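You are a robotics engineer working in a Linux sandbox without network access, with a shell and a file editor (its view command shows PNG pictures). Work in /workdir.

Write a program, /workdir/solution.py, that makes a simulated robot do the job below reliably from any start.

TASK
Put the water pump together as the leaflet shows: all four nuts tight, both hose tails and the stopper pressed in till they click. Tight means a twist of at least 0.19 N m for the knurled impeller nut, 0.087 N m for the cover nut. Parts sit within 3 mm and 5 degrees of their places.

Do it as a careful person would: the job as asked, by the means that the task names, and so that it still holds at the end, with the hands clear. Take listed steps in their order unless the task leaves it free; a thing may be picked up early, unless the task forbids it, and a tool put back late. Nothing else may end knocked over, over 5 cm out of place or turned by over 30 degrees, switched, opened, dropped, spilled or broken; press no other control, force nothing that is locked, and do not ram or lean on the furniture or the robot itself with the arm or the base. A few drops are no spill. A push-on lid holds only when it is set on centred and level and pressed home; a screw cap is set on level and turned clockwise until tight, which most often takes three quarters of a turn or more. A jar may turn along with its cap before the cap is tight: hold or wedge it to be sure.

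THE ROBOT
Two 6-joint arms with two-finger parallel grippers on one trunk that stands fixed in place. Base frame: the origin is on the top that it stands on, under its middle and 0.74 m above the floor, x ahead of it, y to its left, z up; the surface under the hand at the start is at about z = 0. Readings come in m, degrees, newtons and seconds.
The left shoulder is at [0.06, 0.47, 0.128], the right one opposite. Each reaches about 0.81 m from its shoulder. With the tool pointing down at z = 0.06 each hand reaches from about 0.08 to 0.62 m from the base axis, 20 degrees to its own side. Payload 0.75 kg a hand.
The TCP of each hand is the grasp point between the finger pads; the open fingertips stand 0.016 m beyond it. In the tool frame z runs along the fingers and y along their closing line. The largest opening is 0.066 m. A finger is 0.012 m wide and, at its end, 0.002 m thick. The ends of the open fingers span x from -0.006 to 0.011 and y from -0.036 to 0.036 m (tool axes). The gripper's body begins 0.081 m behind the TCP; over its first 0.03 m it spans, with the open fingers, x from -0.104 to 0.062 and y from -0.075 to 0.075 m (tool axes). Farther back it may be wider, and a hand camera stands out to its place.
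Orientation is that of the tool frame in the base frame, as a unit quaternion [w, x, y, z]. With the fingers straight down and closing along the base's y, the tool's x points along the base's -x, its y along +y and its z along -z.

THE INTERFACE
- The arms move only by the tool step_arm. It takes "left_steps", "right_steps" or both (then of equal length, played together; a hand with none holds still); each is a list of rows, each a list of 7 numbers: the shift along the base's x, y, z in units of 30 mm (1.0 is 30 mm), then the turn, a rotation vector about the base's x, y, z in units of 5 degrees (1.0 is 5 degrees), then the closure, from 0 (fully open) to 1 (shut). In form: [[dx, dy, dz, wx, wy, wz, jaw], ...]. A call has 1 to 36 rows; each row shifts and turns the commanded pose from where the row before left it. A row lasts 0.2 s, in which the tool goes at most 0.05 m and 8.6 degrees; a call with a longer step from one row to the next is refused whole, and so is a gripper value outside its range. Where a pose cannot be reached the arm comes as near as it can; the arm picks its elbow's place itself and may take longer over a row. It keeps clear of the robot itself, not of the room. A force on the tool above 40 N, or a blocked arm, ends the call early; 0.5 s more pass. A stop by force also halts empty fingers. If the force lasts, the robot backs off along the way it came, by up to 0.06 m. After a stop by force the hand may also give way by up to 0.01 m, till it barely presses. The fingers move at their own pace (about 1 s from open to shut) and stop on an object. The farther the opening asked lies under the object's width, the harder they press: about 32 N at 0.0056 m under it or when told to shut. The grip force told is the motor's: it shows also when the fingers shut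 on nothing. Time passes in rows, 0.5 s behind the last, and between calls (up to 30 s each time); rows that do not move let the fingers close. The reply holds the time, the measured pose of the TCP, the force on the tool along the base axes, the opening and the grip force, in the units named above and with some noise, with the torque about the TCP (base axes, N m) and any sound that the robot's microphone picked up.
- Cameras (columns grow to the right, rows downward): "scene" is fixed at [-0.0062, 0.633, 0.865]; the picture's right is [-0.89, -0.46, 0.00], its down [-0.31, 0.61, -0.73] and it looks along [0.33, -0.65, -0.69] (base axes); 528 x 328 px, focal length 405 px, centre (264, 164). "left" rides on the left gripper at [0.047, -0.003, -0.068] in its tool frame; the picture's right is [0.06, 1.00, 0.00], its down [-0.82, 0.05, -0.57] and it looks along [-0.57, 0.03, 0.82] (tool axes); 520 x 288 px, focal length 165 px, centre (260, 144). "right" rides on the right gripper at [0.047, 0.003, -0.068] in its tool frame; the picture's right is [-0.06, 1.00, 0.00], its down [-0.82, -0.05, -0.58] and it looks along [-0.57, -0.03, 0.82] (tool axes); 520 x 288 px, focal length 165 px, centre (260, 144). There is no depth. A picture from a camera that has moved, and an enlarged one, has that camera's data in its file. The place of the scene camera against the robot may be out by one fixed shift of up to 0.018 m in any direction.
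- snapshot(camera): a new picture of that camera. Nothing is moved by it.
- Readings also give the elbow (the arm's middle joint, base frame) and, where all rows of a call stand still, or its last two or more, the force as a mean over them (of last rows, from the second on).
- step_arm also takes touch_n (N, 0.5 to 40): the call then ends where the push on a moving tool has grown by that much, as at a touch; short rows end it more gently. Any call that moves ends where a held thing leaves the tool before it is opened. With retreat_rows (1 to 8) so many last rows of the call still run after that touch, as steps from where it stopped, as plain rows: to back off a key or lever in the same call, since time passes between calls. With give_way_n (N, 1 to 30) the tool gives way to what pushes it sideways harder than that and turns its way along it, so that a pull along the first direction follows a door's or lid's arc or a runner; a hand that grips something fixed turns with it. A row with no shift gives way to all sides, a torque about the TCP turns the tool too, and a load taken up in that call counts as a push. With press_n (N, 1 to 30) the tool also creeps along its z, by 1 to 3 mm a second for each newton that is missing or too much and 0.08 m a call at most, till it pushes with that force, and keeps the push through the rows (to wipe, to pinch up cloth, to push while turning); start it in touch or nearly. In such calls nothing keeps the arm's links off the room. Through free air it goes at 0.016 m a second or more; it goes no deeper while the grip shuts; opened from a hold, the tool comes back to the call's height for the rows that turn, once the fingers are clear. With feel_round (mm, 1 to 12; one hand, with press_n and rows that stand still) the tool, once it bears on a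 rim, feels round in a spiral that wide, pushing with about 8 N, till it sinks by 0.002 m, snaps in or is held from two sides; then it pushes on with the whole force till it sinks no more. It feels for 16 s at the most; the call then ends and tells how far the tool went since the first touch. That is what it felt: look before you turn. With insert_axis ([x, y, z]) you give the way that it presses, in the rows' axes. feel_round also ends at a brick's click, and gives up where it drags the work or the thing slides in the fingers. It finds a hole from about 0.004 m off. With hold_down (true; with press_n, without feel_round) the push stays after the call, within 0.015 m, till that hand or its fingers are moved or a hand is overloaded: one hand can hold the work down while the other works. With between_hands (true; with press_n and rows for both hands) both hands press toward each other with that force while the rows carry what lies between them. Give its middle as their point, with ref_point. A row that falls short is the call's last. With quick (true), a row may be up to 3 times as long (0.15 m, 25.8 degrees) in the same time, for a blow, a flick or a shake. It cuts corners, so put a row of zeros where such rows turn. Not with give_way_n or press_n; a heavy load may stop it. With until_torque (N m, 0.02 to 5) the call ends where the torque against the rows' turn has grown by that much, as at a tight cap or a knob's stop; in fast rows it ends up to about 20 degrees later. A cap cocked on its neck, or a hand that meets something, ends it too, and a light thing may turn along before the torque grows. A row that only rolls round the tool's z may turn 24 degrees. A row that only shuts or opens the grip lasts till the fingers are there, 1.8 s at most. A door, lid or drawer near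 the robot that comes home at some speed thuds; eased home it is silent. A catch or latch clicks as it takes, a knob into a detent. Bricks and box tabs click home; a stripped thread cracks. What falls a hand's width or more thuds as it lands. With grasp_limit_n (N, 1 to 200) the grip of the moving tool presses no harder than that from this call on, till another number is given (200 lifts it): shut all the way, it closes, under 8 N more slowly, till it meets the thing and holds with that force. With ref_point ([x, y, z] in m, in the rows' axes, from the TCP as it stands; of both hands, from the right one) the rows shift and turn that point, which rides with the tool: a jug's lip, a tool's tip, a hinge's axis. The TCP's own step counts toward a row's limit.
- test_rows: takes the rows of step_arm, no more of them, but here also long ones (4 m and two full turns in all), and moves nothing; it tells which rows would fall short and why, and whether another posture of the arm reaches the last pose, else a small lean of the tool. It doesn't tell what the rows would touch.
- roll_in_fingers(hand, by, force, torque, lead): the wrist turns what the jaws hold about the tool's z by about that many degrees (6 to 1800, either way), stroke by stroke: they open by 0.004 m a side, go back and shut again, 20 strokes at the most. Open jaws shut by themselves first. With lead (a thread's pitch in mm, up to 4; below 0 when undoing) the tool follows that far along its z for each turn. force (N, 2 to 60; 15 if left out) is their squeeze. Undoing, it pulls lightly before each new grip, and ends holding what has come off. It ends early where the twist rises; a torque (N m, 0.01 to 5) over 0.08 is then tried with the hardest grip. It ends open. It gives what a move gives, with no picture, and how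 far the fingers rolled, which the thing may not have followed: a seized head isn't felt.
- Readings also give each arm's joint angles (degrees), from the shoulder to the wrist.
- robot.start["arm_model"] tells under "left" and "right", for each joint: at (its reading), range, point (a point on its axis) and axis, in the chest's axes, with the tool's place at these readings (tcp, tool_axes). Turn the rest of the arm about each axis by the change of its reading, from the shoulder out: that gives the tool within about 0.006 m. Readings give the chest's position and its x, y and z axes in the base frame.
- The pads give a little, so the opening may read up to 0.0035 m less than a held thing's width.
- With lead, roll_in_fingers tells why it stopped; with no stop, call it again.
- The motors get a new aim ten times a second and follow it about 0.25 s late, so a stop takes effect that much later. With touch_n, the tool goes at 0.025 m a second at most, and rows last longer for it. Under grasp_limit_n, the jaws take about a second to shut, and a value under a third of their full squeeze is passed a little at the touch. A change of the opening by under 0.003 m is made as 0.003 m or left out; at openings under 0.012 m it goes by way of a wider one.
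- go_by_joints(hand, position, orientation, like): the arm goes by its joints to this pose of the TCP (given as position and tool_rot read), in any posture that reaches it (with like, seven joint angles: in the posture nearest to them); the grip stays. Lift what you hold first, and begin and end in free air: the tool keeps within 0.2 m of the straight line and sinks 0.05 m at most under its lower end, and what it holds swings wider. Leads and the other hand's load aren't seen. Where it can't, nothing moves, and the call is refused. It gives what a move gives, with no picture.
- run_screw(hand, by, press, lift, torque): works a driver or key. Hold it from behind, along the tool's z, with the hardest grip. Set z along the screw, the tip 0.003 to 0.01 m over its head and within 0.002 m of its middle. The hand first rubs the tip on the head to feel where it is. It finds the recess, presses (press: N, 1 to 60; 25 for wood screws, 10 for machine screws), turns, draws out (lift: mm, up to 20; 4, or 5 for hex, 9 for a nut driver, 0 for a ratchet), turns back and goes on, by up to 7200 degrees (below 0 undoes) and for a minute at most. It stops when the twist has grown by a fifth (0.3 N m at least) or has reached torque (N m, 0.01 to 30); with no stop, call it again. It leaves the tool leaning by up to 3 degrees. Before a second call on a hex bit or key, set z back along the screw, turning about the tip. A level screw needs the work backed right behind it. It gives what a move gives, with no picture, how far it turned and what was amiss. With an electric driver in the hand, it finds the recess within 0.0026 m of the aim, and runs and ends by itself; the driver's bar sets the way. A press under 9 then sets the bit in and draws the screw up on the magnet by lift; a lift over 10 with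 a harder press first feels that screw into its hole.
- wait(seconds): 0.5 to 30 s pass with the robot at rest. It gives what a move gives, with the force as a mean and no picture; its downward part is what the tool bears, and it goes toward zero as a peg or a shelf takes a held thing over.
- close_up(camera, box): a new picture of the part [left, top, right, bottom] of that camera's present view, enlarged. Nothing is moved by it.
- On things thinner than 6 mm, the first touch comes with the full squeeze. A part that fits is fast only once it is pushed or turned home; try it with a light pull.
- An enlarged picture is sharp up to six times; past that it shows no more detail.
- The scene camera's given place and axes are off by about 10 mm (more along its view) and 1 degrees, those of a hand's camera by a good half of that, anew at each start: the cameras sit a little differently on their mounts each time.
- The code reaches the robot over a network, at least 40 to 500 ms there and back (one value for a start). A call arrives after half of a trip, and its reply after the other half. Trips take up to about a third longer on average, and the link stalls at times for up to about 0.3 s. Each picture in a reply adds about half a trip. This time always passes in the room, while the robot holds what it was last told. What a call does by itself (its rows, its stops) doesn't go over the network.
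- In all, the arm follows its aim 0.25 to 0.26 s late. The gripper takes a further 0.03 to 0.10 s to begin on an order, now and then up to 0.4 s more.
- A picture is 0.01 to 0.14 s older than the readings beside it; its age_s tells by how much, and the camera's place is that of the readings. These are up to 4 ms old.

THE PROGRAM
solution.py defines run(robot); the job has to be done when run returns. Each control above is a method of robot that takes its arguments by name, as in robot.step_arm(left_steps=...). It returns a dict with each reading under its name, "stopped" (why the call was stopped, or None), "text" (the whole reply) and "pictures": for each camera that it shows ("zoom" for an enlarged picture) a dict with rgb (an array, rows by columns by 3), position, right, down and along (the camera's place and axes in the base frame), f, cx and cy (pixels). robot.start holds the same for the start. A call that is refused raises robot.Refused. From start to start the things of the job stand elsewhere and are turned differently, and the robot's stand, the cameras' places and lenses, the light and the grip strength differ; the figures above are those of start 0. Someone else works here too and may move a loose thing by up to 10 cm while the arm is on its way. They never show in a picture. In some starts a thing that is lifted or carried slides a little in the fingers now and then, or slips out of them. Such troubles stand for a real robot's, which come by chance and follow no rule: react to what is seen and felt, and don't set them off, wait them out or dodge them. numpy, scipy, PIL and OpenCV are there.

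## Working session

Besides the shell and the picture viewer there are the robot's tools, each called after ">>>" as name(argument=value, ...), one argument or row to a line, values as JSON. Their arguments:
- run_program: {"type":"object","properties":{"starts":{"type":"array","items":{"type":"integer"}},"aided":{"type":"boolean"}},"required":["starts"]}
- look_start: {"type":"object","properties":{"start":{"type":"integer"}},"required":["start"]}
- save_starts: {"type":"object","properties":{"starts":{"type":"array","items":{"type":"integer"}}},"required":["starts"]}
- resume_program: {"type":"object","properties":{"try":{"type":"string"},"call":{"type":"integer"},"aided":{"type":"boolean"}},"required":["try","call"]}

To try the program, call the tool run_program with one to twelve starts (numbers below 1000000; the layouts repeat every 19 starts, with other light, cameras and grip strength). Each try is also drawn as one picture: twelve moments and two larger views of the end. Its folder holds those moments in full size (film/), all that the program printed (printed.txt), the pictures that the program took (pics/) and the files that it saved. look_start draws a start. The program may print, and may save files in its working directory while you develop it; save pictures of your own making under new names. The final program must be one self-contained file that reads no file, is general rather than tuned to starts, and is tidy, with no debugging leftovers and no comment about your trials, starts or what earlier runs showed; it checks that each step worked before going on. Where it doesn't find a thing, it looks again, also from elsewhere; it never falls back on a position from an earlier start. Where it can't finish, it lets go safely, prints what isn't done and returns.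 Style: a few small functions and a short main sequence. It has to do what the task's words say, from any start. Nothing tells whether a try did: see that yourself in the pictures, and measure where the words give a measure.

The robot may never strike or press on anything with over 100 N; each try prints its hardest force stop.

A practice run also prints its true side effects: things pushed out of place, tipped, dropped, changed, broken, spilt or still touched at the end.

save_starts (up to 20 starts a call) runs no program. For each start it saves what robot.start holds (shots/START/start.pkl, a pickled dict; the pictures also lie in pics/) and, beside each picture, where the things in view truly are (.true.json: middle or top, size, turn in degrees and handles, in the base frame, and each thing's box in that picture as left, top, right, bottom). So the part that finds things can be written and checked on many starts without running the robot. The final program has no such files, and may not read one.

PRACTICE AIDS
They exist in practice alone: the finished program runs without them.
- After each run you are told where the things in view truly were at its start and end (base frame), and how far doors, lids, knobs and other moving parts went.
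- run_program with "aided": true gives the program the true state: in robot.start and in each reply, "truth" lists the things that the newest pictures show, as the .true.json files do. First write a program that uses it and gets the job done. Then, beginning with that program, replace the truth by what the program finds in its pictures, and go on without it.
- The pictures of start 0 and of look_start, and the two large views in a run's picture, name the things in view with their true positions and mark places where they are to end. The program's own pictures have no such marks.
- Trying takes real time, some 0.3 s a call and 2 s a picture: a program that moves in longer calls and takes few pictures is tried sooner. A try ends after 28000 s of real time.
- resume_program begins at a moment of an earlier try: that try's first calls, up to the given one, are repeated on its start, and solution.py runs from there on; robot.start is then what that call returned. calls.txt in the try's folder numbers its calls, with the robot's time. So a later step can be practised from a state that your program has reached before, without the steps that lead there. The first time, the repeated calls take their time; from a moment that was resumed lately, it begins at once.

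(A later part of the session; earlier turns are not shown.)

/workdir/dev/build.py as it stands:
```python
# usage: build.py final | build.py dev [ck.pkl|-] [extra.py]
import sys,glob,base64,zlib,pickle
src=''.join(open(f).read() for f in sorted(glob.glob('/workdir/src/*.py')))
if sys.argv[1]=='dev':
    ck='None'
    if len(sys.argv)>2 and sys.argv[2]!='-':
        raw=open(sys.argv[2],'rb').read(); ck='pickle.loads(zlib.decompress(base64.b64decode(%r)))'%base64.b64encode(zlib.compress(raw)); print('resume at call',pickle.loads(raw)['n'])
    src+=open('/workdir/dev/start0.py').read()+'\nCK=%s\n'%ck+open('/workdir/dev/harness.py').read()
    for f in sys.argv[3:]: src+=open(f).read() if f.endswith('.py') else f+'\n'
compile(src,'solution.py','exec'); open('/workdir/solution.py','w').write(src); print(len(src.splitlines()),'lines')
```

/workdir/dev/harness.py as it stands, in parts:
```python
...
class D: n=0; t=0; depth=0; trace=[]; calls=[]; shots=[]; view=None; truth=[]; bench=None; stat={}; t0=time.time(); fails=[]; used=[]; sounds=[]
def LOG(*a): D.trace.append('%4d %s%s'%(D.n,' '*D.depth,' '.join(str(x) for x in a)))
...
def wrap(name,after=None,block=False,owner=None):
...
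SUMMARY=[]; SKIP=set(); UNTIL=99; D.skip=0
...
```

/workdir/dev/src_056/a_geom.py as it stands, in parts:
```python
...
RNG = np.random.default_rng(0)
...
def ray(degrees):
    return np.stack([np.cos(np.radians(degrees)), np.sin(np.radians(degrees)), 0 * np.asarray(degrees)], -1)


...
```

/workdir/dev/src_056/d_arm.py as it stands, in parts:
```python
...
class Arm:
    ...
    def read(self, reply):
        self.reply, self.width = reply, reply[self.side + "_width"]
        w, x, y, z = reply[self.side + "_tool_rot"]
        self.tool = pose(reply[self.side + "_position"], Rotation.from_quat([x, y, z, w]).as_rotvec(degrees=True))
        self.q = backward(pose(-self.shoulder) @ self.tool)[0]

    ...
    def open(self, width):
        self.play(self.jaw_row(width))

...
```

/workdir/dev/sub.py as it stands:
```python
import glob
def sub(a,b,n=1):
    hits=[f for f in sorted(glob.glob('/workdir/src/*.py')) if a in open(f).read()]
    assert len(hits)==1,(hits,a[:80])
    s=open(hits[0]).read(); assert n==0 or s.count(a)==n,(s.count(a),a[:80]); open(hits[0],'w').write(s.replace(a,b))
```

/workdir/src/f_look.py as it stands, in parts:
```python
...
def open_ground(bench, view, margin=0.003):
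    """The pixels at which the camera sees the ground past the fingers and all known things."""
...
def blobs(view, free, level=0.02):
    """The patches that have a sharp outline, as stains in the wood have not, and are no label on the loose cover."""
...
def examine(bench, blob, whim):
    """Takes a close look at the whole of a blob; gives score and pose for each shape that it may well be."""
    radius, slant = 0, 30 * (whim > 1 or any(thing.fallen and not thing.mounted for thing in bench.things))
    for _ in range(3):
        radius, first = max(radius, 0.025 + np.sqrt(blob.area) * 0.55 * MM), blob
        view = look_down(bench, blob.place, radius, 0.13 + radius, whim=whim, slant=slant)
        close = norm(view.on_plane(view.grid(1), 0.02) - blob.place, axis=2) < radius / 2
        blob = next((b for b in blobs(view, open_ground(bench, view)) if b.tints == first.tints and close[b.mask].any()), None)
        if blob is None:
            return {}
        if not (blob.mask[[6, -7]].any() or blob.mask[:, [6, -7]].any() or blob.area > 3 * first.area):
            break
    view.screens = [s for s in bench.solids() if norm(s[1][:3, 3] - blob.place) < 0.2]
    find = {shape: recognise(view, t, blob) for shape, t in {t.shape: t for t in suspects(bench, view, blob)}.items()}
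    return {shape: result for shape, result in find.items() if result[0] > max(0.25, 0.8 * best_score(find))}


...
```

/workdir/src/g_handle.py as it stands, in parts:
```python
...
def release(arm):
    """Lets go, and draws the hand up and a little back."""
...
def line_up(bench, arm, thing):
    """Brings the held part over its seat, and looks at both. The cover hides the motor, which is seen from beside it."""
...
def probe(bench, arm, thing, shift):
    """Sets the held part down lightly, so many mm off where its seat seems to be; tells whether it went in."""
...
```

```bash
cd /workdir && cat src/d_arm.py src/e_plan.py
```

```text
# ---------------------------------------------------------------- one arm

SAG = np.array([0, -2.1, -0.4, 0, 0, 0])
FRICTION = np.array([0.08, 1.3, 0.58, 0.1, 0.15, 0.1])
TIP = np.array([2.5, 0, 16, 0, 0, 0])


class Arm:
    """One arm. The hand's frame lies between the fingertips; the trim makes up for what the motors misread."""

    def __init__(self, robot, side):
        self.robot, self.side, start = robot, side, robot.start
        self.shoulder = np.add(start["chest position"], start["arm_model"][side]["point"][1])
        self.read(start)
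        picture = start["pictures"][side]
        self.mount = inv(self.tool) @ self.camera_pose(picture)
        self.focal, self.frame = picture["f"], np.array(picture["rgb"].shape[1::-1])
        self.command, self.aim, self.bias, self.way = self.q, self.q, np.zeros(6), np.zeros(6)
        self.trim, self.lens, self.other, self.jaw, self.adrift, self.clicks = np.zeros(14), None, None, 0.0, True, 0
        self.held, self.hold, self.source, self.sightings = None, None, None, []

    def read(self, reply):
        self.reply, self.width = reply, reply[self.side + "_width"]
        w, x, y, z = reply[self.side + "_tool_rot"]
        self.tool = pose(reply[self.side + "_position"], Rotation.from_quat([x, y, z, w]).as_rotvec(degrees=True))
        self.q = backward(pose(-self.shoulder) @ self.tool)[0]

    @staticmethod
    def camera_pose(picture):
        axes = np.c_[picture["right"], picture["down"], picture["along"]]
        return pose(picture["position"], Rotation.from_matrix(axes).as_rotvec(degrees=True))

    def frames(self, trim):
        return pose(self.shoulder + trim[11:] * MM), nudge(np.eye(4), TIP + trim[5:11]), np.r_[trim[:5], 0]

    def hands(self, q, trim=None):
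        """True poses of the hand at rows of joint readings."""
        base, tip, offset = self.frames(self.trim if trim is None else trim)
        return base @ forward(q + offset)[2] @ tip

    def joints(self, T):
        """Joint readings at which the hand truly has these poses."""
        base, tip, offset = self.frames(self.trim)
        return backward(inv(base) @ T @ inv(tip)) - offset

    def reach(self, T):
        """Joint readings for one pose; where that is too far off, with the hand leant outward as little as need be."""
        hinge = np.cross(ray(bearing(T[:3, 3] - self.shoulder)), UP)
        q = self.joints(nudge(T, np.outer(np.arange(0, 25, 0.25), np.r_[0, 0, 0, hinge])))
        return q[np.argmax(q[:, 2] > JOINT_LOW[2])]

    @property
    def hand(self):
        return self.hands(self.q)[0]

    @property
    def holding(self):
        return bool(self.held) and abs(self.width - self.held.span(inv(self.hold)) + 0.0015) < 0.004

    def nearest(self, poses):
        return poses[np.abs(self.joints(poses) - self.q).sum(1).argmin()]

    def rows(self, commands):
        """Joint commands as rows, split where a row would be too long."""
        rows = []
        for q in commands:
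            step = gap(*forward([self.command, q])[2])
            only_roll = np.abs(q - self.command)[:5].max() < 1e-6
            count = int(max(norm(step[:3]) / 42, norm(step[3:]) / (22 if only_roll else 7.8))) + 1
            T, self.command = forward(np.linspace(self.command, q, count + 1))[2], q
            rows += [[*row, self.jaw] for row in (gap(T[:-1], T[1:]) / [30, 30, 30, 5, 5, 5]).tolist()]
        return rows

    def jaw_row(self, width):
        self.jaw = float(np.clip(1 - width / FULL_OPENING, 0, 1))
        return [[0.0] * 6 + [self.jaw]]

    def play(self, rows, **options):
        for i in range(0, len(rows), 36):
            self.read(self.robot.step_arm(**{self.side + "_steps": rows[i:i + 36]}, **options))
            self.clicks += any(sound in str(self.reply.get("heard")) for sound in ("click", "snap"))
            if self.reply["stopped"] or "out of reach" in self.reply["text"]:
                for arm in (self, self.other):
                    arm.read(self.reply)
                    arm.aim, arm.bias, arm.way, arm.adrift = arm.q, np.zeros(6), np.zeros(6), True
                    arm.command = arm.lead(arm.q)
                if any(word in str(self.reply["stopped"]) for word in ("force", "blocked")):
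                    raise HeldUp(f"the {self.side} arm was held up")
                raise Failed(f"the {self.side} hand lost its hold or fell short")

    def anchor(self):
        """Rows only tell steps; this sets the commanded pose itself, so that it is known. Needs free air."""
        T = pose(self.shoulder) @ forward(self.command)[2][0]
        x, y, z, w = Rotation.from_matrix(T[:3, :3]).as_quat().tolist()
        with suppress(self.robot.Refused):
            self.read(self.robot.go_by_joints(hand=self.side, position=T[:3, 3].tolist(), orientation=[w, x, y, z],
                                              like=list(self.reply[self.side + "_joint angles"])))
            self.adrift = False

    def lead(self, q):
        """The command that brings the joints to q against gravity, and against friction the way they move."""
        elbow, wrist, T = forward(q)
        load = np.hypot(*(0.4 * elbow + 0.6 * wrist + 0.6 * T[:, :3, 3])[0, :2])
        return q + self.bias + SAG * [1, load, 1, 1, 1, 1] + self.way * FRICTION * [1, load + 0.3, 1, 1, 1, 1]

    def drive(self, path, settle=False):
        """Leads the joints along the path. Settling takes the push against friction off again, so that they hold still."""
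        commands, turned = [], self.aim
        for q in path:
            moved = np.abs(q - turned) > 0.08
            self.way, turned = np.where(moved, np.sign(q - turned), self.way), np.where(moved, q, turned)
            commands.append(self.lead(q))
        self.aim = path[-1]
        if settle:
            self.way = np.zeros(6)
            commands += [commands[-1]] * 2 + [self.lead(self.aim)] * 2
        self.play(self.rows(commands))

    def steps(self, a, b, pace):
        """The straight joint path from one posture to another, in steps of a row at this share of the full pace."""
        way = norm(gap(*self.hands(np.array([a, b])))[:3])
        return np.linspace(a, b, int(max(way / 26, np.abs(b - a).max() / 6) / pace) + 2)[1:]

    def line(self, start, end, pace):
        """The joint path that takes the hand straight from one pose to another by at most so many mm a row."""
        step = gap(start, end)
        count = int(max(norm(step[:3]), 3 * norm(step[3:])) / pace) + 1
        path = np.array([self.reach(nudge(start, step * (i + 1) / count)) for i in range(count)])
        if joint_room(path).min() < -3 or np.abs(np.diff([*self.joints(start), *path], axis=0)).max() > 40:
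            raise Failed(f"the {self.side} arm does not reach")
        return list(path)

    def glide(self, T, pace=4):
        """Moves the hand straight to pose T; gives what is left of the way."""
        self.drive(self.line(self.hands(self.aim)[0], T, pace))
        return gap(self.hand, T)

    def rates(self, point):
        """How a point that rides with the hand moves for a degree of each joint."""
        at, *moved = self.hands(self.q + np.r_[[np.zeros(6)], np.eye(6) * 0.1]) @ point
        return gap(at, np.array(moved)) * 10

    def arrive(self, T, point=np.eye(4), within=1.0, depth=1.0):
        """Glides to pose T, till a point that rides with the hand is in its place.

        The joints stick and slip in small moves, so a miss is mended by a new run-up. The shoulder and the pan may
        not move at all; half of their error is left to the other joints."""
        back, weight = gap(T, self.hands(self.aim)[0])[:3], np.array([1, 1, 1, 0.05, 0.05, 0.5])
        back = pose(back / norm(back) * 0.012) @ T
        self.drive(self.line(self.hands(self.aim)[0], T, 3), settle=True)
        for tries in range(24):
            miss, rates = gap(self.hand @ point, T @ point), self.rates(point)
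            aside = norm((miss - rates[1] * miss[2] / rates[1, 2])[:2])
            if aside < within + 0.025 * tries and abs(miss[2]) < depth + 0.08 * tries + max(self.force[2] - 5, 0) / 4:
                return
            if tries > 7 and norm(miss[:3]) > 7 or tries > 1 and norm(miss[:3]) > 3.5 and norm(self.force) > 20:
                break
            outer = np.linalg.lstsq((rates[2:] * weight).T, miss * weight)[0]
            self.bias = np.clip(self.bias + (self.aim - self.q + np.r_[0, 0, outer]) / min(2.5 + tries, 6), -1.5, 1.5)
            self.drive(self.line(T, back, 6) + self.line(back, T, 3), settle=True)
        if norm(gap(self.hand @ point, T @ point)[:3]) > 3.5:
            raise Failed(f"the {self.side} hand does not get to its place")

    def sink(self, depth):
        """Lowers the hand by so many mm with the shoulder alone, so that no other joint slips."""
        step = np.eye(6)[1] * depth / -self.rates(np.eye(4))[1, 2]
        self.drive(self.aim + np.outer([0.25, 0.5, 0.75, 1], step))

    def relax(self):
        """Commands the joints to where they are, so that the hand does not push."""
        self.aim, self.bias, self.way = self.q, np.zeros(6), np.zeros(6)
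        self.play(self.rows([self.lead(self.q)]))

    def level_rows(self):
        """A row in which the shoulder works the hand back to the height of its aim, from where the work has drawn it."""
        error = np.eye(6)[1] * gap(self.hand, self.hands(self.aim)[0])[2] / self.rates(np.eye(4))[1, 2]
        self.bias = np.clip(self.bias + 0.3 * error, -1.5, 1.5)
        return self.rows([self.lead(self.aim) + np.clip(2.5 * error, -0.6, 1.5)])

    def roll_rows(self, degrees):
        """Rows that turn the last joint alone."""
        self.aim = self.aim + np.eye(6)[5] * degrees
        return self.rows([self.command + np.eye(6)[5] * degrees] * 2)

    def open(self, width):
        self.play(self.jaw_row(width))

    def shut(self, force):
        self.play(self.jaw_row(0) * 2, grasp_limit_n=force)

    @property
    def force(self):
        return np.array(self.reply[self.side + "_force"])

    @property
    def twist(self):
        return -np.dot(self.reply[self.side + "_torque"], self.tool[:3, 2])

    def view(self, point, radius):
        """An enlarged picture of the ball round a point of the room."""
        seen = carry(inv(self.hand @ self.lens), point)
        size, depth = self.frame, max(seen[2], 0.02)
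        half = size / size[1] * np.clip(self.focal * radius * norm(seen) / depth ** 2, 24, size[1] / 2)
        centre = np.clip(self.focal * seen[:2] / depth + size / 2, half, size - half)
        box = np.clip(np.round([*centre - half, *centre + half]), 0, [*size, *size]).astype(int).tolist()
        picture = self.robot.close_up(camera=self.side, box=box)["pictures"]["zoom"]
        self.q = backward(pose(-self.shoulder) @ self.camera_pose(picture) @ inv(self.mount))[0]
        view = View(picture, self.hand @ self.lens, [planes @ inv(self.hand) for planes in finger_planes(self.width)])
        view.q = self.q
        return view

    def learn_lens(self):
        """Finds how the camera sits against the fingers, from a wide and a close picture of them."""
        self.lens = inv(nudge(np.eye(4), TIP)) @ self.mount
        for width, radius, tries in ((0.03, 0.042, 400), (FULL_OPENING, 0.033, 10)):
            self.play(self.jaw_row(width) * 3)
            view = self.view(self.hand[:3, 3], radius)
            view.T, view.fingers = self.lens, []
            T, share = best_fit([view], finger_edges(self.width), np.eye(4), doubt(10, 10, 0.35, 0.35), tries, reaches=WIDE)
            self.lens = inv(T) @ self.lens
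        if share < 0.6:
            raise Failed(f"the {self.side} camera does not show its fingers")


# ---------------------------------------------------------------- the bench, and ways through it

TRUNK = Shape((0, 0, 0, "0 0 any, 68 0 any, 68 70 any, 35 70 any, 35 900 any, 0 900"))
ARM_BASE = Shape((0, 0, 0, "0 0 any, 120 0 any, 120 25 any, 75 25 any, 75 235 any, 0 235"))
KEEP_OFF = Shape((0, 0, 0, "0 0 any, 122 0 any, 122 65 any, 0 65"))     # the robot lets a hand no nearer to its arm's base
MOTOR_BOXES = [((0, 0, -0.119), (0.07, 0.07, 0.006)), ((-0.055, 0, -0.06), (0.025, 0.035, 0.03))]


def box_distance(points, T, middle, half):
    return (np.abs(carry(inv(T), points) - middle) - half).max(1)


class Bench:
    """All that is known of the work place. Boxes are (pose, middle, half size), balls (x, y, z, radius)."""

    def __init__(self, robot):
        self.arms, self.motor = [Arm(robot, side) for side in ("left", "right")], Thing("motor", MOTOR, mounted=True, period=360)
        self.arms[0].other, self.arms[1].other = self.arms[::-1]
        self.things, self.site, self.bumps, self.balked = pump_parts(self.motor), np.eye(4), 0, []
        self.board, self.leaflet, self.balls, self.ground = None, None, np.zeros((0, 4)), np.zeros((0, 3))

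    @property
    def clock(self):
        return max(arm.reply["t"] for arm in self.arms)

    def solids(self, skip=()):
        skip = [*skip, *[arm.held for arm in self.arms]]
        body = [] if self.motor.T is None else [(MOTOR_BODY, self.motor.T)]
        return body + [(t.shape, t.T) for t in [self.motor, *self.things] if t.T is not None and t not in skip]

    def clearance(self, points, skip=()):
        """How far points are from all that stands on the table."""
        d, boxes = np.full(len(points), 0.07), [self.leaflet] if self.leaflet else []
        if self.motor.T is not None:
            boxes += [(self.motor.T, *box) for box in MOTOR_BOXES]
        for shape, T in self.solids(skip) + [(TRUNK, np.eye(4))] + [(ARM_BASE, pose(a.shoulder * [1, 1, 0])) for a in self.arms]:
            near = np.flatnonzero(((points - carry(T, shape.middle)) ** 2).sum(1) < (shape.radius + 0.06) ** 2)
            d[near] = np.minimum(d[near], shape.distance(carry(inv(T), points[near])))
        low = np.flatnonzero(points[:, 2] < 0.08)
        d[low] = np.minimum(d[low], (cdist(points[low], self.balls[:, :3]) - self.balls[:, 3]).min(1, initial=1))
        return np.min([d] + [box_distance(points, *box) for box in boxes], 0)

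    def floor(self, points):
        """How far points are from the table and the board."""
        return np.minimum(points[:, 2], box_distance(points, *self.board) if self.board else points[:, 2] - BOARD_TOP)

    def room(self, arm, T, width, skip=(), load=False):
        """The least clearance (m) of hand, forearm and load at each pose of the hand."""
        T, points = T.reshape(-1, 4, 4), hand_points(width)
        if load and arm.held:
            outline = carry(arm.hold, arm.held.shape.fixed[0][::5])
            points = np.r_[points, np.c_[outline, np.zeros(len(outline))]]
        elbow, wrist, _ = forward(arm.joints(T))
        links = arm.shoulder + np.stack([wrist + (elbow - wrist) * u for u in (0, 0.2, 0.4)], 1)
        world = np.concatenate([carry(T, points[:, :3]), links], 1).reshape(-1, 3)
        d = np.min([self.clearance(world, skip), self.floor(world), KEEP_OFF.distance(world - arm.shoulder * [1, 1, 0])], 0)
        return (d.reshape(len(T), -1) - np.r_[points[:, 3], [0.035] * 3]).min(1)

    def merit(self, arm, T, width, skip=(), easy_lever=Thing.lever):
        """Rates poses of the hand by their clearance, joint room, strain and earlier failures; at -inf they are unfit."""
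        shape, T = T.shape[:-2], T.reshape(-1, 4, 4)
        q, room = arm.joints(T), np.zeros(len(T))
        slack, strain = joint_room(q), (lever(q) - easy_lever).clip(0) / 0.025
        for some in np.array_split(np.flatnonzero(slack > 2), len(T) // 400 + 1):
            if len(some):
                room[some] = self.room(arm, T[some], width, skip) / MM
        balked = sum(norm(((T - tried) @ rise(-0.06))[:, :3, 3], axis=1) < 0.025 for tried in self.balked)
        cost = 2 / np.maximum(room, 0.1) + 12 / np.maximum(slack, 1) + strain ** 3 + 4 * balked
        return np.where(room > 0.6, -cost, -np.inf).reshape(shape)

    def passable(self, arm, a, b, ends, margin):
        """Whether the arm keeps this margin between two postures, or less near the ends of its way, and bears its load."""
        path = np.r_[ends, arm.steps(a, b, 0.5)]
        T, levers = arm.hands(path), lever(path)
        if arm.held and levers.max() > max(arm.held.lever + 0.02, *levers[:2]) + 0.008:
            return False
        room = self.room(arm, T, arm.width, load=True)
        return np.all(room > (room[:2] + 10 * margin * cdist(T[:, :3, 3], T[:2, :3, 3])).min(1).clip(max=margin) - 0.004)

    def route(self, arm, q):
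        """The corners of a free way to these joint angles. Branches grow upward from both ends till two can be joined."""
        ends, trees = np.array([arm.aim, q]), ([[arm.aim]], [[q]])
        for tries in range(800):
            margin, spread = np.interp(tries, [100, 300, 700], [0.025, 0.013, 0.008]), min(2 + tries / 6, 16)
            if self.passable(arm, trees[0][-1][-1], trees[1][-1][-1], ends, margin):
                return trees[0][-1] + trees[1][-1][::-1]
            for tree in trees:
                branch = tree[int(len(tree) * RNG.random() ** 4)]
                swing = RNG.normal(size=6) * [1, 0, 1, 0.5, 1, 2] * RNG.random() - RNG.uniform(0, 2.5) * np.eye(6)[1]
                corner = np.clip(branch[-1] + spread * swing, JOINT_LOW, JOINT_HIGH)
                if self.passable(arm, branch[-1], corner, ends, margin):
                    tree.append([*branch, corner])
        self.balked += list(arm.hands(ends))
        raise Failed(f"there is no free way for the {arm.side} arm")

    def travel(self, arm, q):
        """Takes the arm to these joint angles."""
        corners = self.route(arm, q)
        path = np.concatenate([arm.steps(a, b, 0.55 if arm.held else 1) for a, b in zip(corners, corners[1:])])
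        arm.bias = np.zeros(6)
        try:
            arm.drive(path)
        except HeldUp as trouble:
            self.bumps += 1
            raise (Failed if self.bumps < 6 else GiveUp)(trouble)
        if arm.adrift or np.any(np.abs(arm.aim - arm.q) > [0.6, 1.5, 1.5, 0.6, 0.8, 0.6]):
            arm.anchor()

    def park(self, arm):
        self.travel(arm, np.array([np.copysign(12, arm.shoulder[1]), -22, 92, 0, 95, 0]))

    def go(self, arm, T):
        """Takes this hand to pose T, and the other one out of its way."""
        if arm.other.q[0] * np.sign(arm.other.shoulder[1]) < 8:
            self.park(arm.other)
        self.travel(arm, arm.reach(T))
```

```bash
cd /workdir && python3 - <<'E'
exec(open('/workdir/dev/sub.py').read())
sub("""        blob = next((b for b in blobs(view, open_ground(bench, view)) if b.tints == first.tints and close[b.mask].any()), None)
        if blob is None:
            return {}
""","""        alike = [b for b in blobs(view, open_ground(bench, view)) if b.tints == first.tints and close[b.mask].any()]
        if not alike:
            return {}
        blob = min(alike, key=lambda b: 2 * norm(b.place - first.place) / radius + abs(np.log(b.area / first.area / 1.5)))
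""")
E
cat > dev/perch.py <<'E'
D.perch=set()
_put_on=put_on
def put_on(b,arm,th):
    if th.name in D.perch:
        D.perch.remove(th.name); line_up(b,arm,th)
        probe(b,arm,th,ray(RNG.uniform(0,360))*5.0); SUMMARY.append('PERCH'); LOG('PERCH')
        th.mounted=True; return release(arm)
    return _put_on(b,arm,th)
wrap('secure',lambda r,*a:str(r))
_run6=run
def run(robot):
    D.perch={'gasket'}
    _run6(robot)
E
python3 dev/build.py dev - && OMP_NUM_THREADS=1 timeout 550 python3 dev/smoke.py 39 2>&1 | tail -5; python3 dev/build.py dev - dev/perch.py UNTIL=5 "SKIP.update(['ceramic ring','shaft seal','impeller','impeller nut'])"
```

```text
1988 lines
 504   press_plan stopper left lean 8
 523   !! check_hold Failed('the black hose tail is not in the fingers')
 530   press_plan black hose tail left lean 0
 548   !! check_hold Failed('the orange hose tail is not in the fingers')
 554   press_plan orange hose tail left lean 8
2003 lines
```

>>> run_program(
  starts=[303,513,514,516,519,523],
  aided=true,
)

```text
start 303: the program ran to its end; ended at 699 s after 331 calls; force stops 0; side effects: none; picture: runs/057_start303/film.png
truly, at the start (base frame, m): ceramic seal ring middle [0.435, 0.074, 0.016], turned 15.0 degrees; sprung shaft seal middle [0.325, 0.132, 0.019], turned 107.0 degrees; brass impeller middle [0.238, 0.321, 0.019], turned 43.0 degrees; pump gasket middle [0.35, 0.245, 0.026], turned -90.0 degrees; pump cover middle [0.35, -0.255, 0.046], turned -90.0 degrees; inlet strainer middle [0.164, -0.11, 0.028], turned -5.0 degrees; knurled impeller nut middle [0.142, -0.021, 0.012], turned -94.0 degrees; cover nut middle [0.416, -0.133, 0.017], turned -177.0 degrees; cover nut middle [0.229, -0.251, 0.017], turned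 -176.0 degrees; black hose tail middle [0.153, -0.23, 0.026], turned 151.0 degrees; orange hose tail middle [0.37, 0.106, 0.026], turned 6.0 degrees; priming stopper middle [0.265, -0.254, 0.019], turned -165.0 degrees; pump motor middle [0.28, 0.0, 0.098], turned -90.0 degrees; gasket rest middle [0.35, 0.245, 0.018], turned -90.0 degrees; nut driver middle [0.45, -0.2, 0.027], turned -90.0 degrees; pump work board middle [0.425, 0.0, 0.006], turned -90.0 degrees
truly, at the end (base frame, m): ceramic seal ring middle [0.435, 0.074, 0.016], turned 15.0 degrees; sprung shaft seal middle [0.325, 0.132, 0.019], turned 107.0 degrees; brass impeller middle [0.238, 0.321, 0.019], turned 43.0 degrees; pump gasket middle [0.279, -0.001, 0.139], turned -90.0 degrees; pump cover middle [0.281, 0.001, 0.174], turned -90.0 degrees; inlet strainer middle [0.175, -0.035, 0.028], turned -4.0 degrees; knurled impeller nut middle [0.142, -0.021, 0.012], turned -94.0 degrees; cover nut middle [0.416, -0.133, 0.017], turned -177.0 degrees; cover nut middle [0.229, -0.251, 0.017], turned -176.0 degrees; black hose tail middle [0.153, -0.23, 0.026], turned 151.0 degrees; orange hose tail middle [0.37, 0.106, 0.026], turned 6.0 degrees; priming stopper middle [0.265, -0.254, 0.019], turned -165.0 degrees; gasket rest middle [0.35, 0.245, 0.018], turned -90.0 degrees
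PERCH 4:k2p2 5:p1 real 574

start 513: the program ran to its end; ended at 642 s after 334 calls; force stops 0; side effects: none; picture: runs/057_start513/film.png
truly, at the start (base frame, m): ceramic seal ring middle [0.312, 0.094, 0.016], turned -84.0 degrees; sprung shaft seal middle [0.438, 0.002, 0.019], turned -85.0 degrees; brass impeller middle [0.202, 0.141, 0.019], turned 12.0 degrees; pump gasket middle [0.4, 0.095, 0.026], turned -90.0 degrees; pump cover middle [0.364, -0.424, 0.046], turned -46.0 degrees; inlet strainer middle [0.369, -0.277, 0.028], turned 25.0 degrees; knurled impeller nut middle [0.48, -0.179, 0.018], turned 180.0 degrees; cover nut middle [0.282, 0.016, 0.017], turned -177.0 degrees; cover nut middle [0.422, -0.238, 0.017], turned -177.0 degrees; black hose tail middle [0.17, -0.347, 0.014], turned 62.0 degrees; orange hose tail middle [0.491, -0.069, 0.026], turned 33.0 degrees; priming stopper middle [0.203, -0.145, 0.019], turned 133.0 degrees; pump motor middle [0.33, -0.15, 0.098], turned -90.0 degrees; pump work board middle [0.475, -0.15, 0.006], turned -90.0 degrees; nut driver middle [0.5, -0.35, 0.027], turned -90.0 degrees
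truly, at the end (base frame, m): ceramic seal ring middle [0.312, 0.094, 0.016], turned -84.0 degrees; sprung shaft seal middle [0.438, 0.002, 0.019], turned -85.0 degrees; brass impeller middle [0.202, 0.141, 0.019], turned 12.0 degrees; pump gasket middle [0.329, -0.149, 0.139], turned -91.0 degrees; pump cover middle [0.33, -0.149, 0.174], turned -90.0 degrees; inlet strainer middle [0.369, -0.277, 0.028], turned 25.0 degrees; knurled impeller nut middle [0.48, -0.179, 0.018], turned 180.0 degrees; cover nut middle [0.282, 0.016, 0.017], turned -177.0 degrees; cover nut middle [0.422, -0.238, 0.017], turned -177.0 degrees; cover nut middle [0.495, -0.133, 0.017], turned -176.0 degrees; black hose tail middle [0.17, -0.347, 0.014], turned 62.0 degrees; orange hose tail middle [0.491, -0.069, 0.026], turned 33.0 degrees; priming stopper middle [0.203, -0.145, 0.019], turned 133.0 degrees; nut driver middle [0.5, -0.35, 0.027], turned -90.0 degrees; pump motor middle [0.33, -0.15, 0.098], turned -90.0 degrees
PERCH 4:k2p2 5:p1 real 530

start 514: the program ran to its end; ended at 694 s after 380 calls; force stops 0; side effects: none; picture: runs/057_start514/film.png
truly, at the start (base frame, m): ceramic seal ring middle [0.205, 0.304, 0.016], turned 176.0 degrees; sprung shaft seal middle [0.224, 0.128, 0.019], turned 120.0 degrees; brass impeller middle [0.251, 0.384, 0.019], turned -95.0 degrees; pump gasket middle [0.4, 0.295, 0.026], turned -90.0 degrees; pump cover middle [0.316, -0.238, 0.046], turned 69.0 degrees; inlet strainer middle [0.341, 0.15, 0.028], turned 99.0 degrees; knurled impeller nut middle [0.493, 0.328, 0.018], turned 173.0 degrees; cover nut middle [0.273, -0.046, 0.017], turned -177.0 degrees; cover nut middle [0.202, -0.131,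 0.017], turned 65.0 degrees; cover nut middle [0.212, -0.267, 0.017], turned -177.0 degrees; black hose tail middle [0.182, 0.072, 0.013], turned 170.0 degrees; orange hose tail middle [0.429, -0.25, 0.026], turned -68.0 degrees; priming stopper middle [0.211, -0.313, 0.007], turned -107.0 degrees; pump motor middle [0.33, 0.05, 0.098], turned -90.0 degrees; gasket rest middle [0.4, 0.295, 0.018], turned -90.0 degrees; pump work board middle [0.475, 0.05, 0.006], turned -90.0 degrees
truly, at the end (base frame, m): ceramic seal ring middle [0.205, 0.304, 0.016], turned 176.0 degrees; sprung shaft seal middle [0.224, 0.128, 0.019], turned 120.0 degrees; brass impeller middle [0.251, 0.384, 0.019], turned -95.0 degrees; pump gasket middle [0.329, 0.05, 0.139], turned -89.0 degrees; pump cover middle [0.329, 0.05, 0.174], turned -90.0 degrees; inlet strainer middle [0.341, 0.15, 0.028], turned 99.0 degrees; knurled impeller nut middle [0.493, 0.328, 0.018], turned 173.0 degrees; cover nut middle [0.273, -0.046, 0.017], turned -177.0 degrees; cover nut middle [0.202, -0.131, 0.017], turned 65.0 degrees; cover nut middle [0.212, -0.267, 0.017], turned -177.0 degrees; black hose tail middle [0.182, 0.072, 0.013], turned 170.0 degrees; orange hose tail middle [0.429, -0.25, 0.026], turned -68.0 degrees; priming stopper middle [0.211, -0.313, 0.007], turned -107.0 degrees; gasket rest middle [0.4, 0.295, 0.018], turned -90.0 degrees
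PERCH 4:k2p2 5:k2p1 real 627

start 516: the program ran to its end; ended at 1324 s after 641 calls; force stops 0; side effects: none; picture: runs/057_start516/film.png
truly, at the start (base frame, m): ceramic seal ring middle [0.21, -0.011, 0.016], turned -32.0 degrees; sprung shaft seal middle [0.209, 0.226, 0.019], turned -43.0 degrees; brass impeller middle [0.286, 0.368, 0.019], turned -26.0 degrees; pump gasket middle [0.4, 0.295, 0.026], turned -90.0 degrees; pump cover middle [0.37, -0.271, 0.046], turned 177.0 degrees; inlet strainer middle [0.336, 0.193, 0.028], turned -46.0 degrees; knurled impeller nut middle [0.187, 0.062, 0.006], turned -95.0 degrees; cover nut middle [0.22, -0.132, 0.017], turned -176.0 degrees; cover nut middle [0.227, 0.081, 0.017], turned -176.0 degrees; cover nut middle [0.384, -0.058, 0.017], turned -175.0 degrees; black hose tail middle [0.208, 0.142, 0.026], turned 81.0 degrees; orange hose tail middle [0.474, 0.113, 0.026], turned 67.0 degrees; priming stopper middle [0.19, -0.3, 0.007], turned -60.0 degrees; pump motor middle [0.33, 0.05, 0.098], turned -90.0 degrees; pump work board middle [0.475, 0.05, 0.006], turned -90.0 degrees; gasket rest middle [0.4, 0.295, 0.018], turned -90.0 degrees
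truly, at the end (base frame, m): ceramic seal ring middle [0.21, -0.011, 0.016], turned -32.0 degrees; sprung shaft seal middle [0.209, 0.226, 0.019], turned -43.0 degrees; brass impeller middle [0.286, 0.368, 0.019], turned -26.0 degrees; pump gasket middle [0.331, 0.05, 0.139], turned 150.0 degrees; pump cover middle [0.33, 0.049, 0.174], turned -90.0 degrees; inlet strainer middle [0.336, 0.193, 0.028], turned -46.0 degrees; knurled impeller nut middle [0.187, 0.062, 0.006], turned -95.0 degrees; cover nut middle [0.22, -0.132, 0.017], turned -176.0 degrees; cover nut middle [0.227, 0.081, 0.017], turned 179.0 degrees; cover nut middle [0.384, -0.058, 0.017], turned -175.0 degrees; black hose tail middle [0.208, 0.142, 0.026], turned 81.0 degrees; orange hose tail middle [0.474, 0.113, 0.026], turned 67.0 degrees; gasket rest middle [0.4, 0.295, 0.018], turned -90.0 degrees
PERCH 4:k2p2 5:k4p1!2 real 1005

start 519: the program ran to its end; ended at 832 s after 363 calls; force stops 0; side effects: none; picture: runs/057_start519/film.png
truly, at the start (base frame, m): ceramic seal ring middle [0.429, 0.164, 0.016], turned 175.0 degrees; sprung shaft seal middle [0.231, 0.193, 0.019], turned 46.0 degrees; brass impeller middle [0.139, 0.113, 0.016], turned 84.0 degrees; pump gasket middle [0.35, 0.245, 0.026], turned -90.0 degrees; pump cover middle [0.206, -0.317, 0.046], turned -40.0 degrees; inlet strainer middle [0.177, 0.006, 0.028], turned -71.0 degrees; knurled impeller nut middle [0.288, 0.363, 0.012], turned 3.0 degrees; cover nut middle [0.277, 0.159, 0.017], turned -173.0 degrees; cover nut middle [0.125, -0.215, 0.005], turned -79.0 degrees; cover nut middle [0.362, -0.334, 0.017], turned -174.0 degrees; black hose tail middle [0.129, -0.074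, 0.013], turned 171.0 degrees; orange hose tail middle [0.375, 0.104, 0.026], turned -115.0 degrees; priming stopper middle [0.247, -0.124, 0.019], turned 23.0 degrees; pump motor middle [0.28, 0.0, 0.098], turned -90.0 degrees; gasket rest middle [0.35, 0.245, 0.018], turned -90.0 degrees; pump leaflet middle [0.594, 0.13, 0.145], turned -90.0 degrees
truly, at the end (base frame, m): ceramic seal ring middle [0.429, 0.164, 0.016], turned 175.0 degrees; sprung shaft seal middle [0.231, 0.193, 0.019], turned 46.0 degrees; brass impeller middle [0.139, 0.113, 0.016], turned 84.0 degrees; pump gasket middle [0.28, 0.0, 0.139], turned 150.0 degrees; pump cover middle [0.28, 0.001, 0.174], turned -90.0 degrees; inlet strainer middle [0.177, 0.006, 0.028], turned -71.0 degrees; knurled impeller nut middle [0.288, 0.363, 0.012], turned 3.0 degrees; cover nut middle [0.277, 0.159, 0.017], turned -173.0 degrees; cover nut middle [0.125, -0.215, 0.005], turned -79.0 degrees; cover nut middle [0.362, -0.334, 0.017], turned -174.0 degrees; black hose tail middle [0.129, -0.074, 0.013], turned 171.0 degrees; orange hose tail middle [0.375, 0.104, 0.026], turned -115.0 degrees; priming stopper middle [0.247, -0.124, 0.019], turned 23.0 degrees; gasket rest middle [0.35, 0.245, 0.018], turned -90.0 degrees
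PERCH 4:k2p2 5:k2p1 real 703

start 523: the program ran to its end; ended at 774 s after 362 calls; force stops 0; side effects: none; picture: runs/057_start523/film.png
truly, at the start (base frame, m): ceramic seal ring middle [0.308, -0.236, 0.016], turned 131.0 degrees; sprung shaft seal middle [0.48, 0.02, 0.019], turned 0.0 degrees; brass impeller middle [0.278, 0.268, 0.019], turned -14.0 degrees; pump gasket middle [0.4, 0.195, 0.026], turned -90.0 degrees; pump cover middle [0.362, -0.37, 0.046], turned -83.0 degrees; inlet strainer middle [0.29, 0.197, 0.028], turned 8.0 degrees; knurled impeller nut middle [0.241, 0.101, 0.018], turned -17.0 degrees; cover nut middle [0.334, 0.044, 0.017], turned -175.0 degrees; cover nut middle [0.185, -0.004, 0.005], turned -117.0 degrees; cover nut middle [0.216, -0.093, 0.017], turned -176.0 degrees; black hose tail middle [0.374, -0.226, 0.026], turned 158.0 degrees; orange hose tail middle [0.22, -0.284, 0.026], turned 139.0 degrees; priming stopper middle [0.277, -0.163, 0.019], turned -128.0 degrees; pump motor middle [0.33, -0.05, 0.098], turned -90.0 degrees; gasket rest middle [0.4, 0.195, 0.018], turned -90.0 degrees; pump work board middle [0.475, -0.05, 0.006], turned -90.0 degrees
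truly, at the end (base frame, m): ceramic seal ring middle [0.308, -0.236, 0.016], turned 131.0 degrees; sprung shaft seal middle [0.48, 0.02, 0.019], turned 0.0 degrees; brass impeller middle [0.278, 0.268, 0.019], turned -14.0 degrees; pump gasket middle [0.331, -0.051, 0.139], turned 151.0 degrees; pump cover middle [0.33, -0.049, 0.174], turned -90.0 degrees; inlet strainer middle [0.29, 0.197, 0.028], turned 8.0 degrees; knurled impeller nut middle [0.241, 0.101, 0.018], turned -17.0 degrees; cover nut middle [0.334, 0.044, 0.017], turned -175.0 degrees; cover nut middle [0.216, -0.093, 0.017], turned -176.0 degrees; black hose tail middle [0.374, -0.226, 0.026], turned 158.0 degrees; orange hose tail middle [0.22, -0.284, 0.026], turned 139.0 degrees; priming stopper middle [0.277, -0.163, 0.019], turned -128.0 degrees
PERCH 4:k2p3!1 5:p2 real 661
```

```bash
cd /workdir && for s in 303 513 514 516 519 523; do echo == $s; grep -E "!!|note_clutter|TEXT|STOP" runs/057_start$s/trace.txt | cut -c1-220; done; grep -n "#### cover" runs/057_start516/trace.txt; awk '/#### cover/{f=1} f' runs/057_start516/trace.txt | grep -vE "recognise|examine" | cut -c1-150 | head -70
```

```text
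== 303
 215 note_clutter  balls 102 board [76.2  0.7  0. ] [204.9 349.9  12. ] scores [0.74, 0.92, 0.67, 0.65, 0.85, 0.74, 0.64, 0.58, 0.57, 0.84, 0.56, 0.89, 0.6]
== 513
 218 note_clutter  balls 76 board [75.7 -0.5  0. ] [204.9 349.5  12. ] scores [0.88, 0.71, 0.67, 0.7, 0.92, 0.83, 0.69, 0.68, 0.67, 0.81, 0.66, 0.83, 0.84]
== 514
 204 note_clutter  balls 90 board [107.5  -0.5   0. ] [237.9 349.7  12. ] scores [0.84, 0.82, 0.6, 0.7, 0.89, 0.74, 0.71, 0.63, 0.62, 0.8, 0.67, 0.81, 0.67]
== 516
 388 note_clutter  balls 113 board [145.7   0.2   0. ] [275.2 349.2  12. ] scores [0.73, 0.93, 0.0, 0.66, 0.84, 0.68, 0.74, 0.66, 0.61, 0.73, 0.62, 0.69, 0.85]
 497  !! locate Failed('the cover is not where it should be')
 531   STOP step_arm stopped in row 25 (left hand): the held thing left the tool; the commanded pose is now the measured one
 531   !! play Failed('the left hand lost its hold or fell short')
== 519
 205 note_clutter  balls 89 board [67.8  0.1  0. ] [198.  349.9  12. ] scores [0.9, 0.83, 0.79, 0.71, 0.79, 0.8, 0.7, 0.63, 0.59, 0.79, 0.6, 0.84, 0.56]
== 523
 213 note_clutter  balls 90 board [64.4  0.1  0. ] [193.9 349.6  12. ] scores [0.9, 0.81, 0.57, 0.75, 0.87, 0.8, 0.7, 0.67, 0.65, 0.72, 0.67, 0.79, 0.78]
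 250   !! see_on_seat Failed('the gasket is not on the pump')
121: 450 #### cover
 450 #### cover
 450 plan cover 0 right lean 0/0 tip [-0.   0.  53.5] open 74 RELAY [135.2 -11.9   0. ]
 450 pick cover
 455  sight r cover 24 0.82 [-0.1 -0.2 -0.3  0.1 -0. ] true[-7 -5 -1] tilt 0/0
 456  arrive r [ 0.4 -0.4  1.6] x1
 457  sight r cover 24 0.80 [ 0.1 -0.3 -0.3 -0.1  0. ] true[-7 -5 -1] tilt 0/0
 459  arrive r [-0.6 -0.1 -0.5] x2
 460  shut r 200 61.7
 462  sight r cover 24 0.80 [ 0.  -0.1  0.2  0.   0.2] true[-6 -4 -1] tilt 0/0
 462 set_down r
 466  arrive r [ 0.4 -0.4  0.8] x3
 472  touch_down r 4.18 70.8/-4 69.9/0 69.8/-0 69.8/2 69.7/4 69.8/5
 472  release r
 475 sweep [ 0.1 -0.   0. ]
 491 plan cover 0 left lean 15/15 tip [ 1.   0.  53.6] open 74
 491 pick cover
 496  sight l cover 24 0.00 [ 7.1 -0.5  0.4  2.  -0.2] true[-36 -95   0] tilt 0/1
 497  sight l cover 72 0.00 [ -2.3 -34.7  -3.1   6.5  -7.2] true[-23 -58   4] tilt 0/9
 497  !! locate Failed('the cover is not where it should be')
 497 come_clear l
 499 come_clear r
 501 sweep [136.  -11.1  33.5]
 511 plan cover 0.333 left lean 30/30 tip [ 2. -0. 54.] open 74
 511 pick cover
 516  sight l cover 24 0.89 [-0.7  0.9  1.4  0.1  0.2] true[-3 -1 -1] tilt 0/0
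 520  arrive l [ 0.2  0.7 -0.7] x4
 521  sight l cover 24 0.87 [-0.1 -0.2 -0.2  0.   0. ] true[-3 -1 -1] tilt 0/0
 526  arrive l [ 0.5 -0.3  0.1] x5
 527  shut l 200 61.7
 529  sight l cover 24 0.86 [-0.5  0.2  0.2  0.   0.1] true[-3 -1 -1] tilt 1/1
 529 put_on l cover
 529  line_up l cover
 531   STOP step_arm stopped in row 25 (left hand): the held thing left the tool; the commanded pose is now the measured one
 531   !! play Failed('the left hand lost its hold or fell short')
 531 come_clear l
 536 come_clear r
 538 sweep [233.1  63.9 265.7]
 583 plan cover 0.667 left lean 15/15 tip [ 1.   0.  53.6] open 74
 583 pick cover
 587  sight l cover 24 0.84 [-0.   0.1 -0.1  0.1 -0. ] true[ 0 -1  0] tilt 0/0
 588  arrive l [-0.3 -0.2  0.7] x1
 589  sight l cover 24 0.78 [-0.2  0.1  0.2 -0.   0.1] true[ 1 -1  0] tilt 0/0
 590  arrive l [-0.1 -0.2  0.3] x1
 591  shut l 200 61.7
 593  sight l cover 24 0.77 [-0.4 -0.6  0.6 -0.1  0.3] true[0 0 0] tilt 1/0
 593 put_on l cover
 593  line_up l cover
 596   sight l motor 24 0.86 [ 0.4 -0.2  0.  -0.   0. ] 
 599   sight l cover 24 0.80 [-0.1 -0.  -0.1 -0.   0.1] true[-1 -4  0] tilt 1/1
 620  arrive l 0.3 1.8 [-0.6  0.4  0.7] x21
 624  touch_down l 3.27 3.5 240.8/-7 240.9/1 238.3/-5 233.2/-13
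 625  sight l cover 24 0.80 [-0.4  0.1  0.   0.   0.3] true[-1 -4 -1] tilt 1/1
 625  probe l cover [-0. -0.  0.] True [-0.2 -0.6 -4.2  1.1  0.8] F[ -8.   15.3 -13.2]
 628  release l
 631 secure cover
 631  inspect cover
 634   sight l motor 24 0.85 [-0.6  0.2  0.1 -0.1 -0. ] 
 635   see_on_seat l cover 0.81 [ 0.  -1.1  0.2  0.1 -0.1] true[-1 -4  0] tilt 0/0
 635 secure cover True
 635 come_clear l
 638 come_clear r
 641 SUMMARY PERCH 4:k2p2 5:k4p1!2
```

```bash
cd /workdir && grep -nE "examine|recognise" runs/057_start516/trace.txt | cut -c1-170 | head -60
```

```text
13:  64  examine [ 195.9 -296.4] 360 5 0
14:  66   recognise stopper [ 195.6 -296. ] 312 5 0.73 [ 197.2 -297.5    7. ] true[-7 -2  0] tilt 90/90
15:  68  examine [ 378.1 -273.1] 7478 3 0
16:  70   recognise cover [ 378.2 -272.8] 7918 3 0.68 [ 376.9 -265.5   47.2] true[-7 -6 -1] tilt 0/0
17:  72  examine [ 506.7 -208.4] 785 2 0
18:  80  examine [ 224.7 -128.5] 174 2 0
19:  82   recognise impeller nut [ 224.  -129.2] 137 2 0.46 [ 227.4 -131.9   12.7] true[-40 194  -7] tilt 0/90
20:  82   recognise cover nut 3 [ 224.  -129.2] 137 2 0.61 [ 224.4 -129.2   16.4] true[-4 -3  1] tilt 90/90
21:  84  examine [183.7  56.7] 330 2 0
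22:  88   recognise shaft seal [188.1  64.9] 526 2 0.45 [188.1  64.9  20.3] true[ 21 161  -1] tilt 0/6
23:  88   recognise impeller nut [188.1  64.9] 526 2 0.66 [187.8  64.8   8.7] true[-1 -3 -3] tilt 0/0
24:  91  examine [387.4 -51.5] 179 2 0
25:  93   recognise cover nut 3 [387.3 -52.4] 128 2 0.66 [387.2 -52.6  15.9] true[-3 -5  1] tilt 90/90
26: 100  examine [212.3  -7.4] 608 2 0
27: 103   recognise ceramic ring [211.2 -10.5] 644 2 0.73 [212.4  -8.7  16.1] true[-2 -2  0] tilt 0/0
28: 103   recognise shaft seal [211.2 -10.5] 644 2 0.52 [211.   -9.   22.9] true[ -2 235  -4] tilt 0/15
29: 103   recognise impeller nut [211.2 -10.5] 644 2 0.52 [213.   -8.8  18. ] true[-26  71 -12] tilt 0/16
30: 103   recognise strainer [211.2 -10.5] 644 2 0.41 [211.6  -9.8  15.1] true[124 203  13] tilt 0/3
31: 103  examine [227.9  84.4] 172 2 0
32: 106   recognise cover nut 3 [227.6  85.8] 195 2 0.74 [228.1  83.5  15.7] true[-1 -3  1] tilt 90/90
33: 106   recognise strainer [227.6  85.8] 195 2 0.38 [216.1  86.7  25.9] true[120 106   2] tilt 0/86
34: 109  examine [476.9 121.7] 870 5 0
35: 113   recognise orange hose tail [475.6 118.2] 796 5 0.69 [474.9 118.9  25.4] true[-1 -6  1] tilt 90/90
36: 115  examine [501.7 -77.6] 2101 2 0
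37: 127  examine [211.  136.4] 343 2 0
38: 129   recognise impeller nut [209.6 142.1] 836 2 0.40 [210.4 140.4  13.7] true[-23 -78  -8] tilt 0/89
39: 129   recognise black hose tail [209.6 142.1] 836 2 0.62 [207.7 145.   25.1] true[ 0 -3  1] tilt 90/89
40: 131  examine [203.9 224.3] 233 2 0
41: 133   recognise ceramic ring [208.  228.7] 463 2 0.39 [209.2 229.4   7.4] true[   1 -240    9] tilt 0/8
42: 133   recognise shaft seal [208.  228.7] 463 2 0.93 [207.9 228.6  19.4] true[ 1 -3  0] tilt 0/1
43: 133   recognise impeller nut [208.  228.7] 463 2 0.64 [209.3 229.   10.4] true[ -22 -167   -4] tilt 0/7
44: 137  examine [346.4 207.7] 251 2 0
45: 139   recognise shaft seal [334.3 195.3] 678 2 0.34 [332.9 195.   16.7] true[-124   31    2] tilt 0/6
46: 139   recognise strainer [334.3 195.3] 678 2 0.85 [335.4 197.1  27.4] true[ 1 -4  1] tilt 0/0
47: 147  examine [258.9 360.2] 88 5 0
48: 153  examine [378.6 259.5] 803 4 0
49: 159   recognise gasket [389.8 293.9] 6693 4 0.84 [398.3 300.1  25.1] true[ 2 -5  1] tilt 0/0
50: 172  examine [275.5 368.7] 1706 5 0
51: 176  examine [304.9 359.4] 437 5 0
52: 184  examine [295.  373.3] 1598 5 0
53: 198  examine [262.1 377.1] 433 5 0
54: 202   recognise impeller [289.5 378.2] 1473 5 0.34 [283.8 371.6  16.9] true[ 2 -4  2] tilt 0/1
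55: 202  examine [262.1 377.1] 433 5 2
56: 222  examine [ -54.8 -281.3] 1594 2 0
57: 229  examine [ 772.6 -458.6] 3292 2 0
58: 235  examine [ 779.1 -399. ] 1952 4 0
59: 237  examine [ 820.7 -376.7] 353 2 0
60: 243  examine [ 820.4 -408.6] 94 2 0
61: 249  examine [ 759.5 -258.6] 714 4 0
62: 255  examine [ 749.8 -111.7] 113 5 0
63: 269  examine [ 794.2 -181.4] 3375 4 0
64: 275  examine [ 809.6 -202.7] 735 2 0
65: 283  examine [ 793.  -106.7] 142 2 0
66: 285  examine [ 792.2 -124.3] 130 2 0
67: 289   recognise impeller nut [ 805.1 -140.1] 583 2 0.30 [ 798.9 -142.1   22.4] true[-612  204  -16] tilt 0/89
68: 289   recognise strainer [ 805.1 -140.1] 583 2 0.42 [ 812.  -136.1   13.1] true[-476  329   15] tilt 0/91
69: 289  examine [ 792.2 -124.3] 130 2 2
70: 297  examine [ 504.2 -182.6] 224 2 0
71: 311  examine [508.1 -43. ] 333 2 0
72: 342  examine [187.8 377.2] 148 5 0
```

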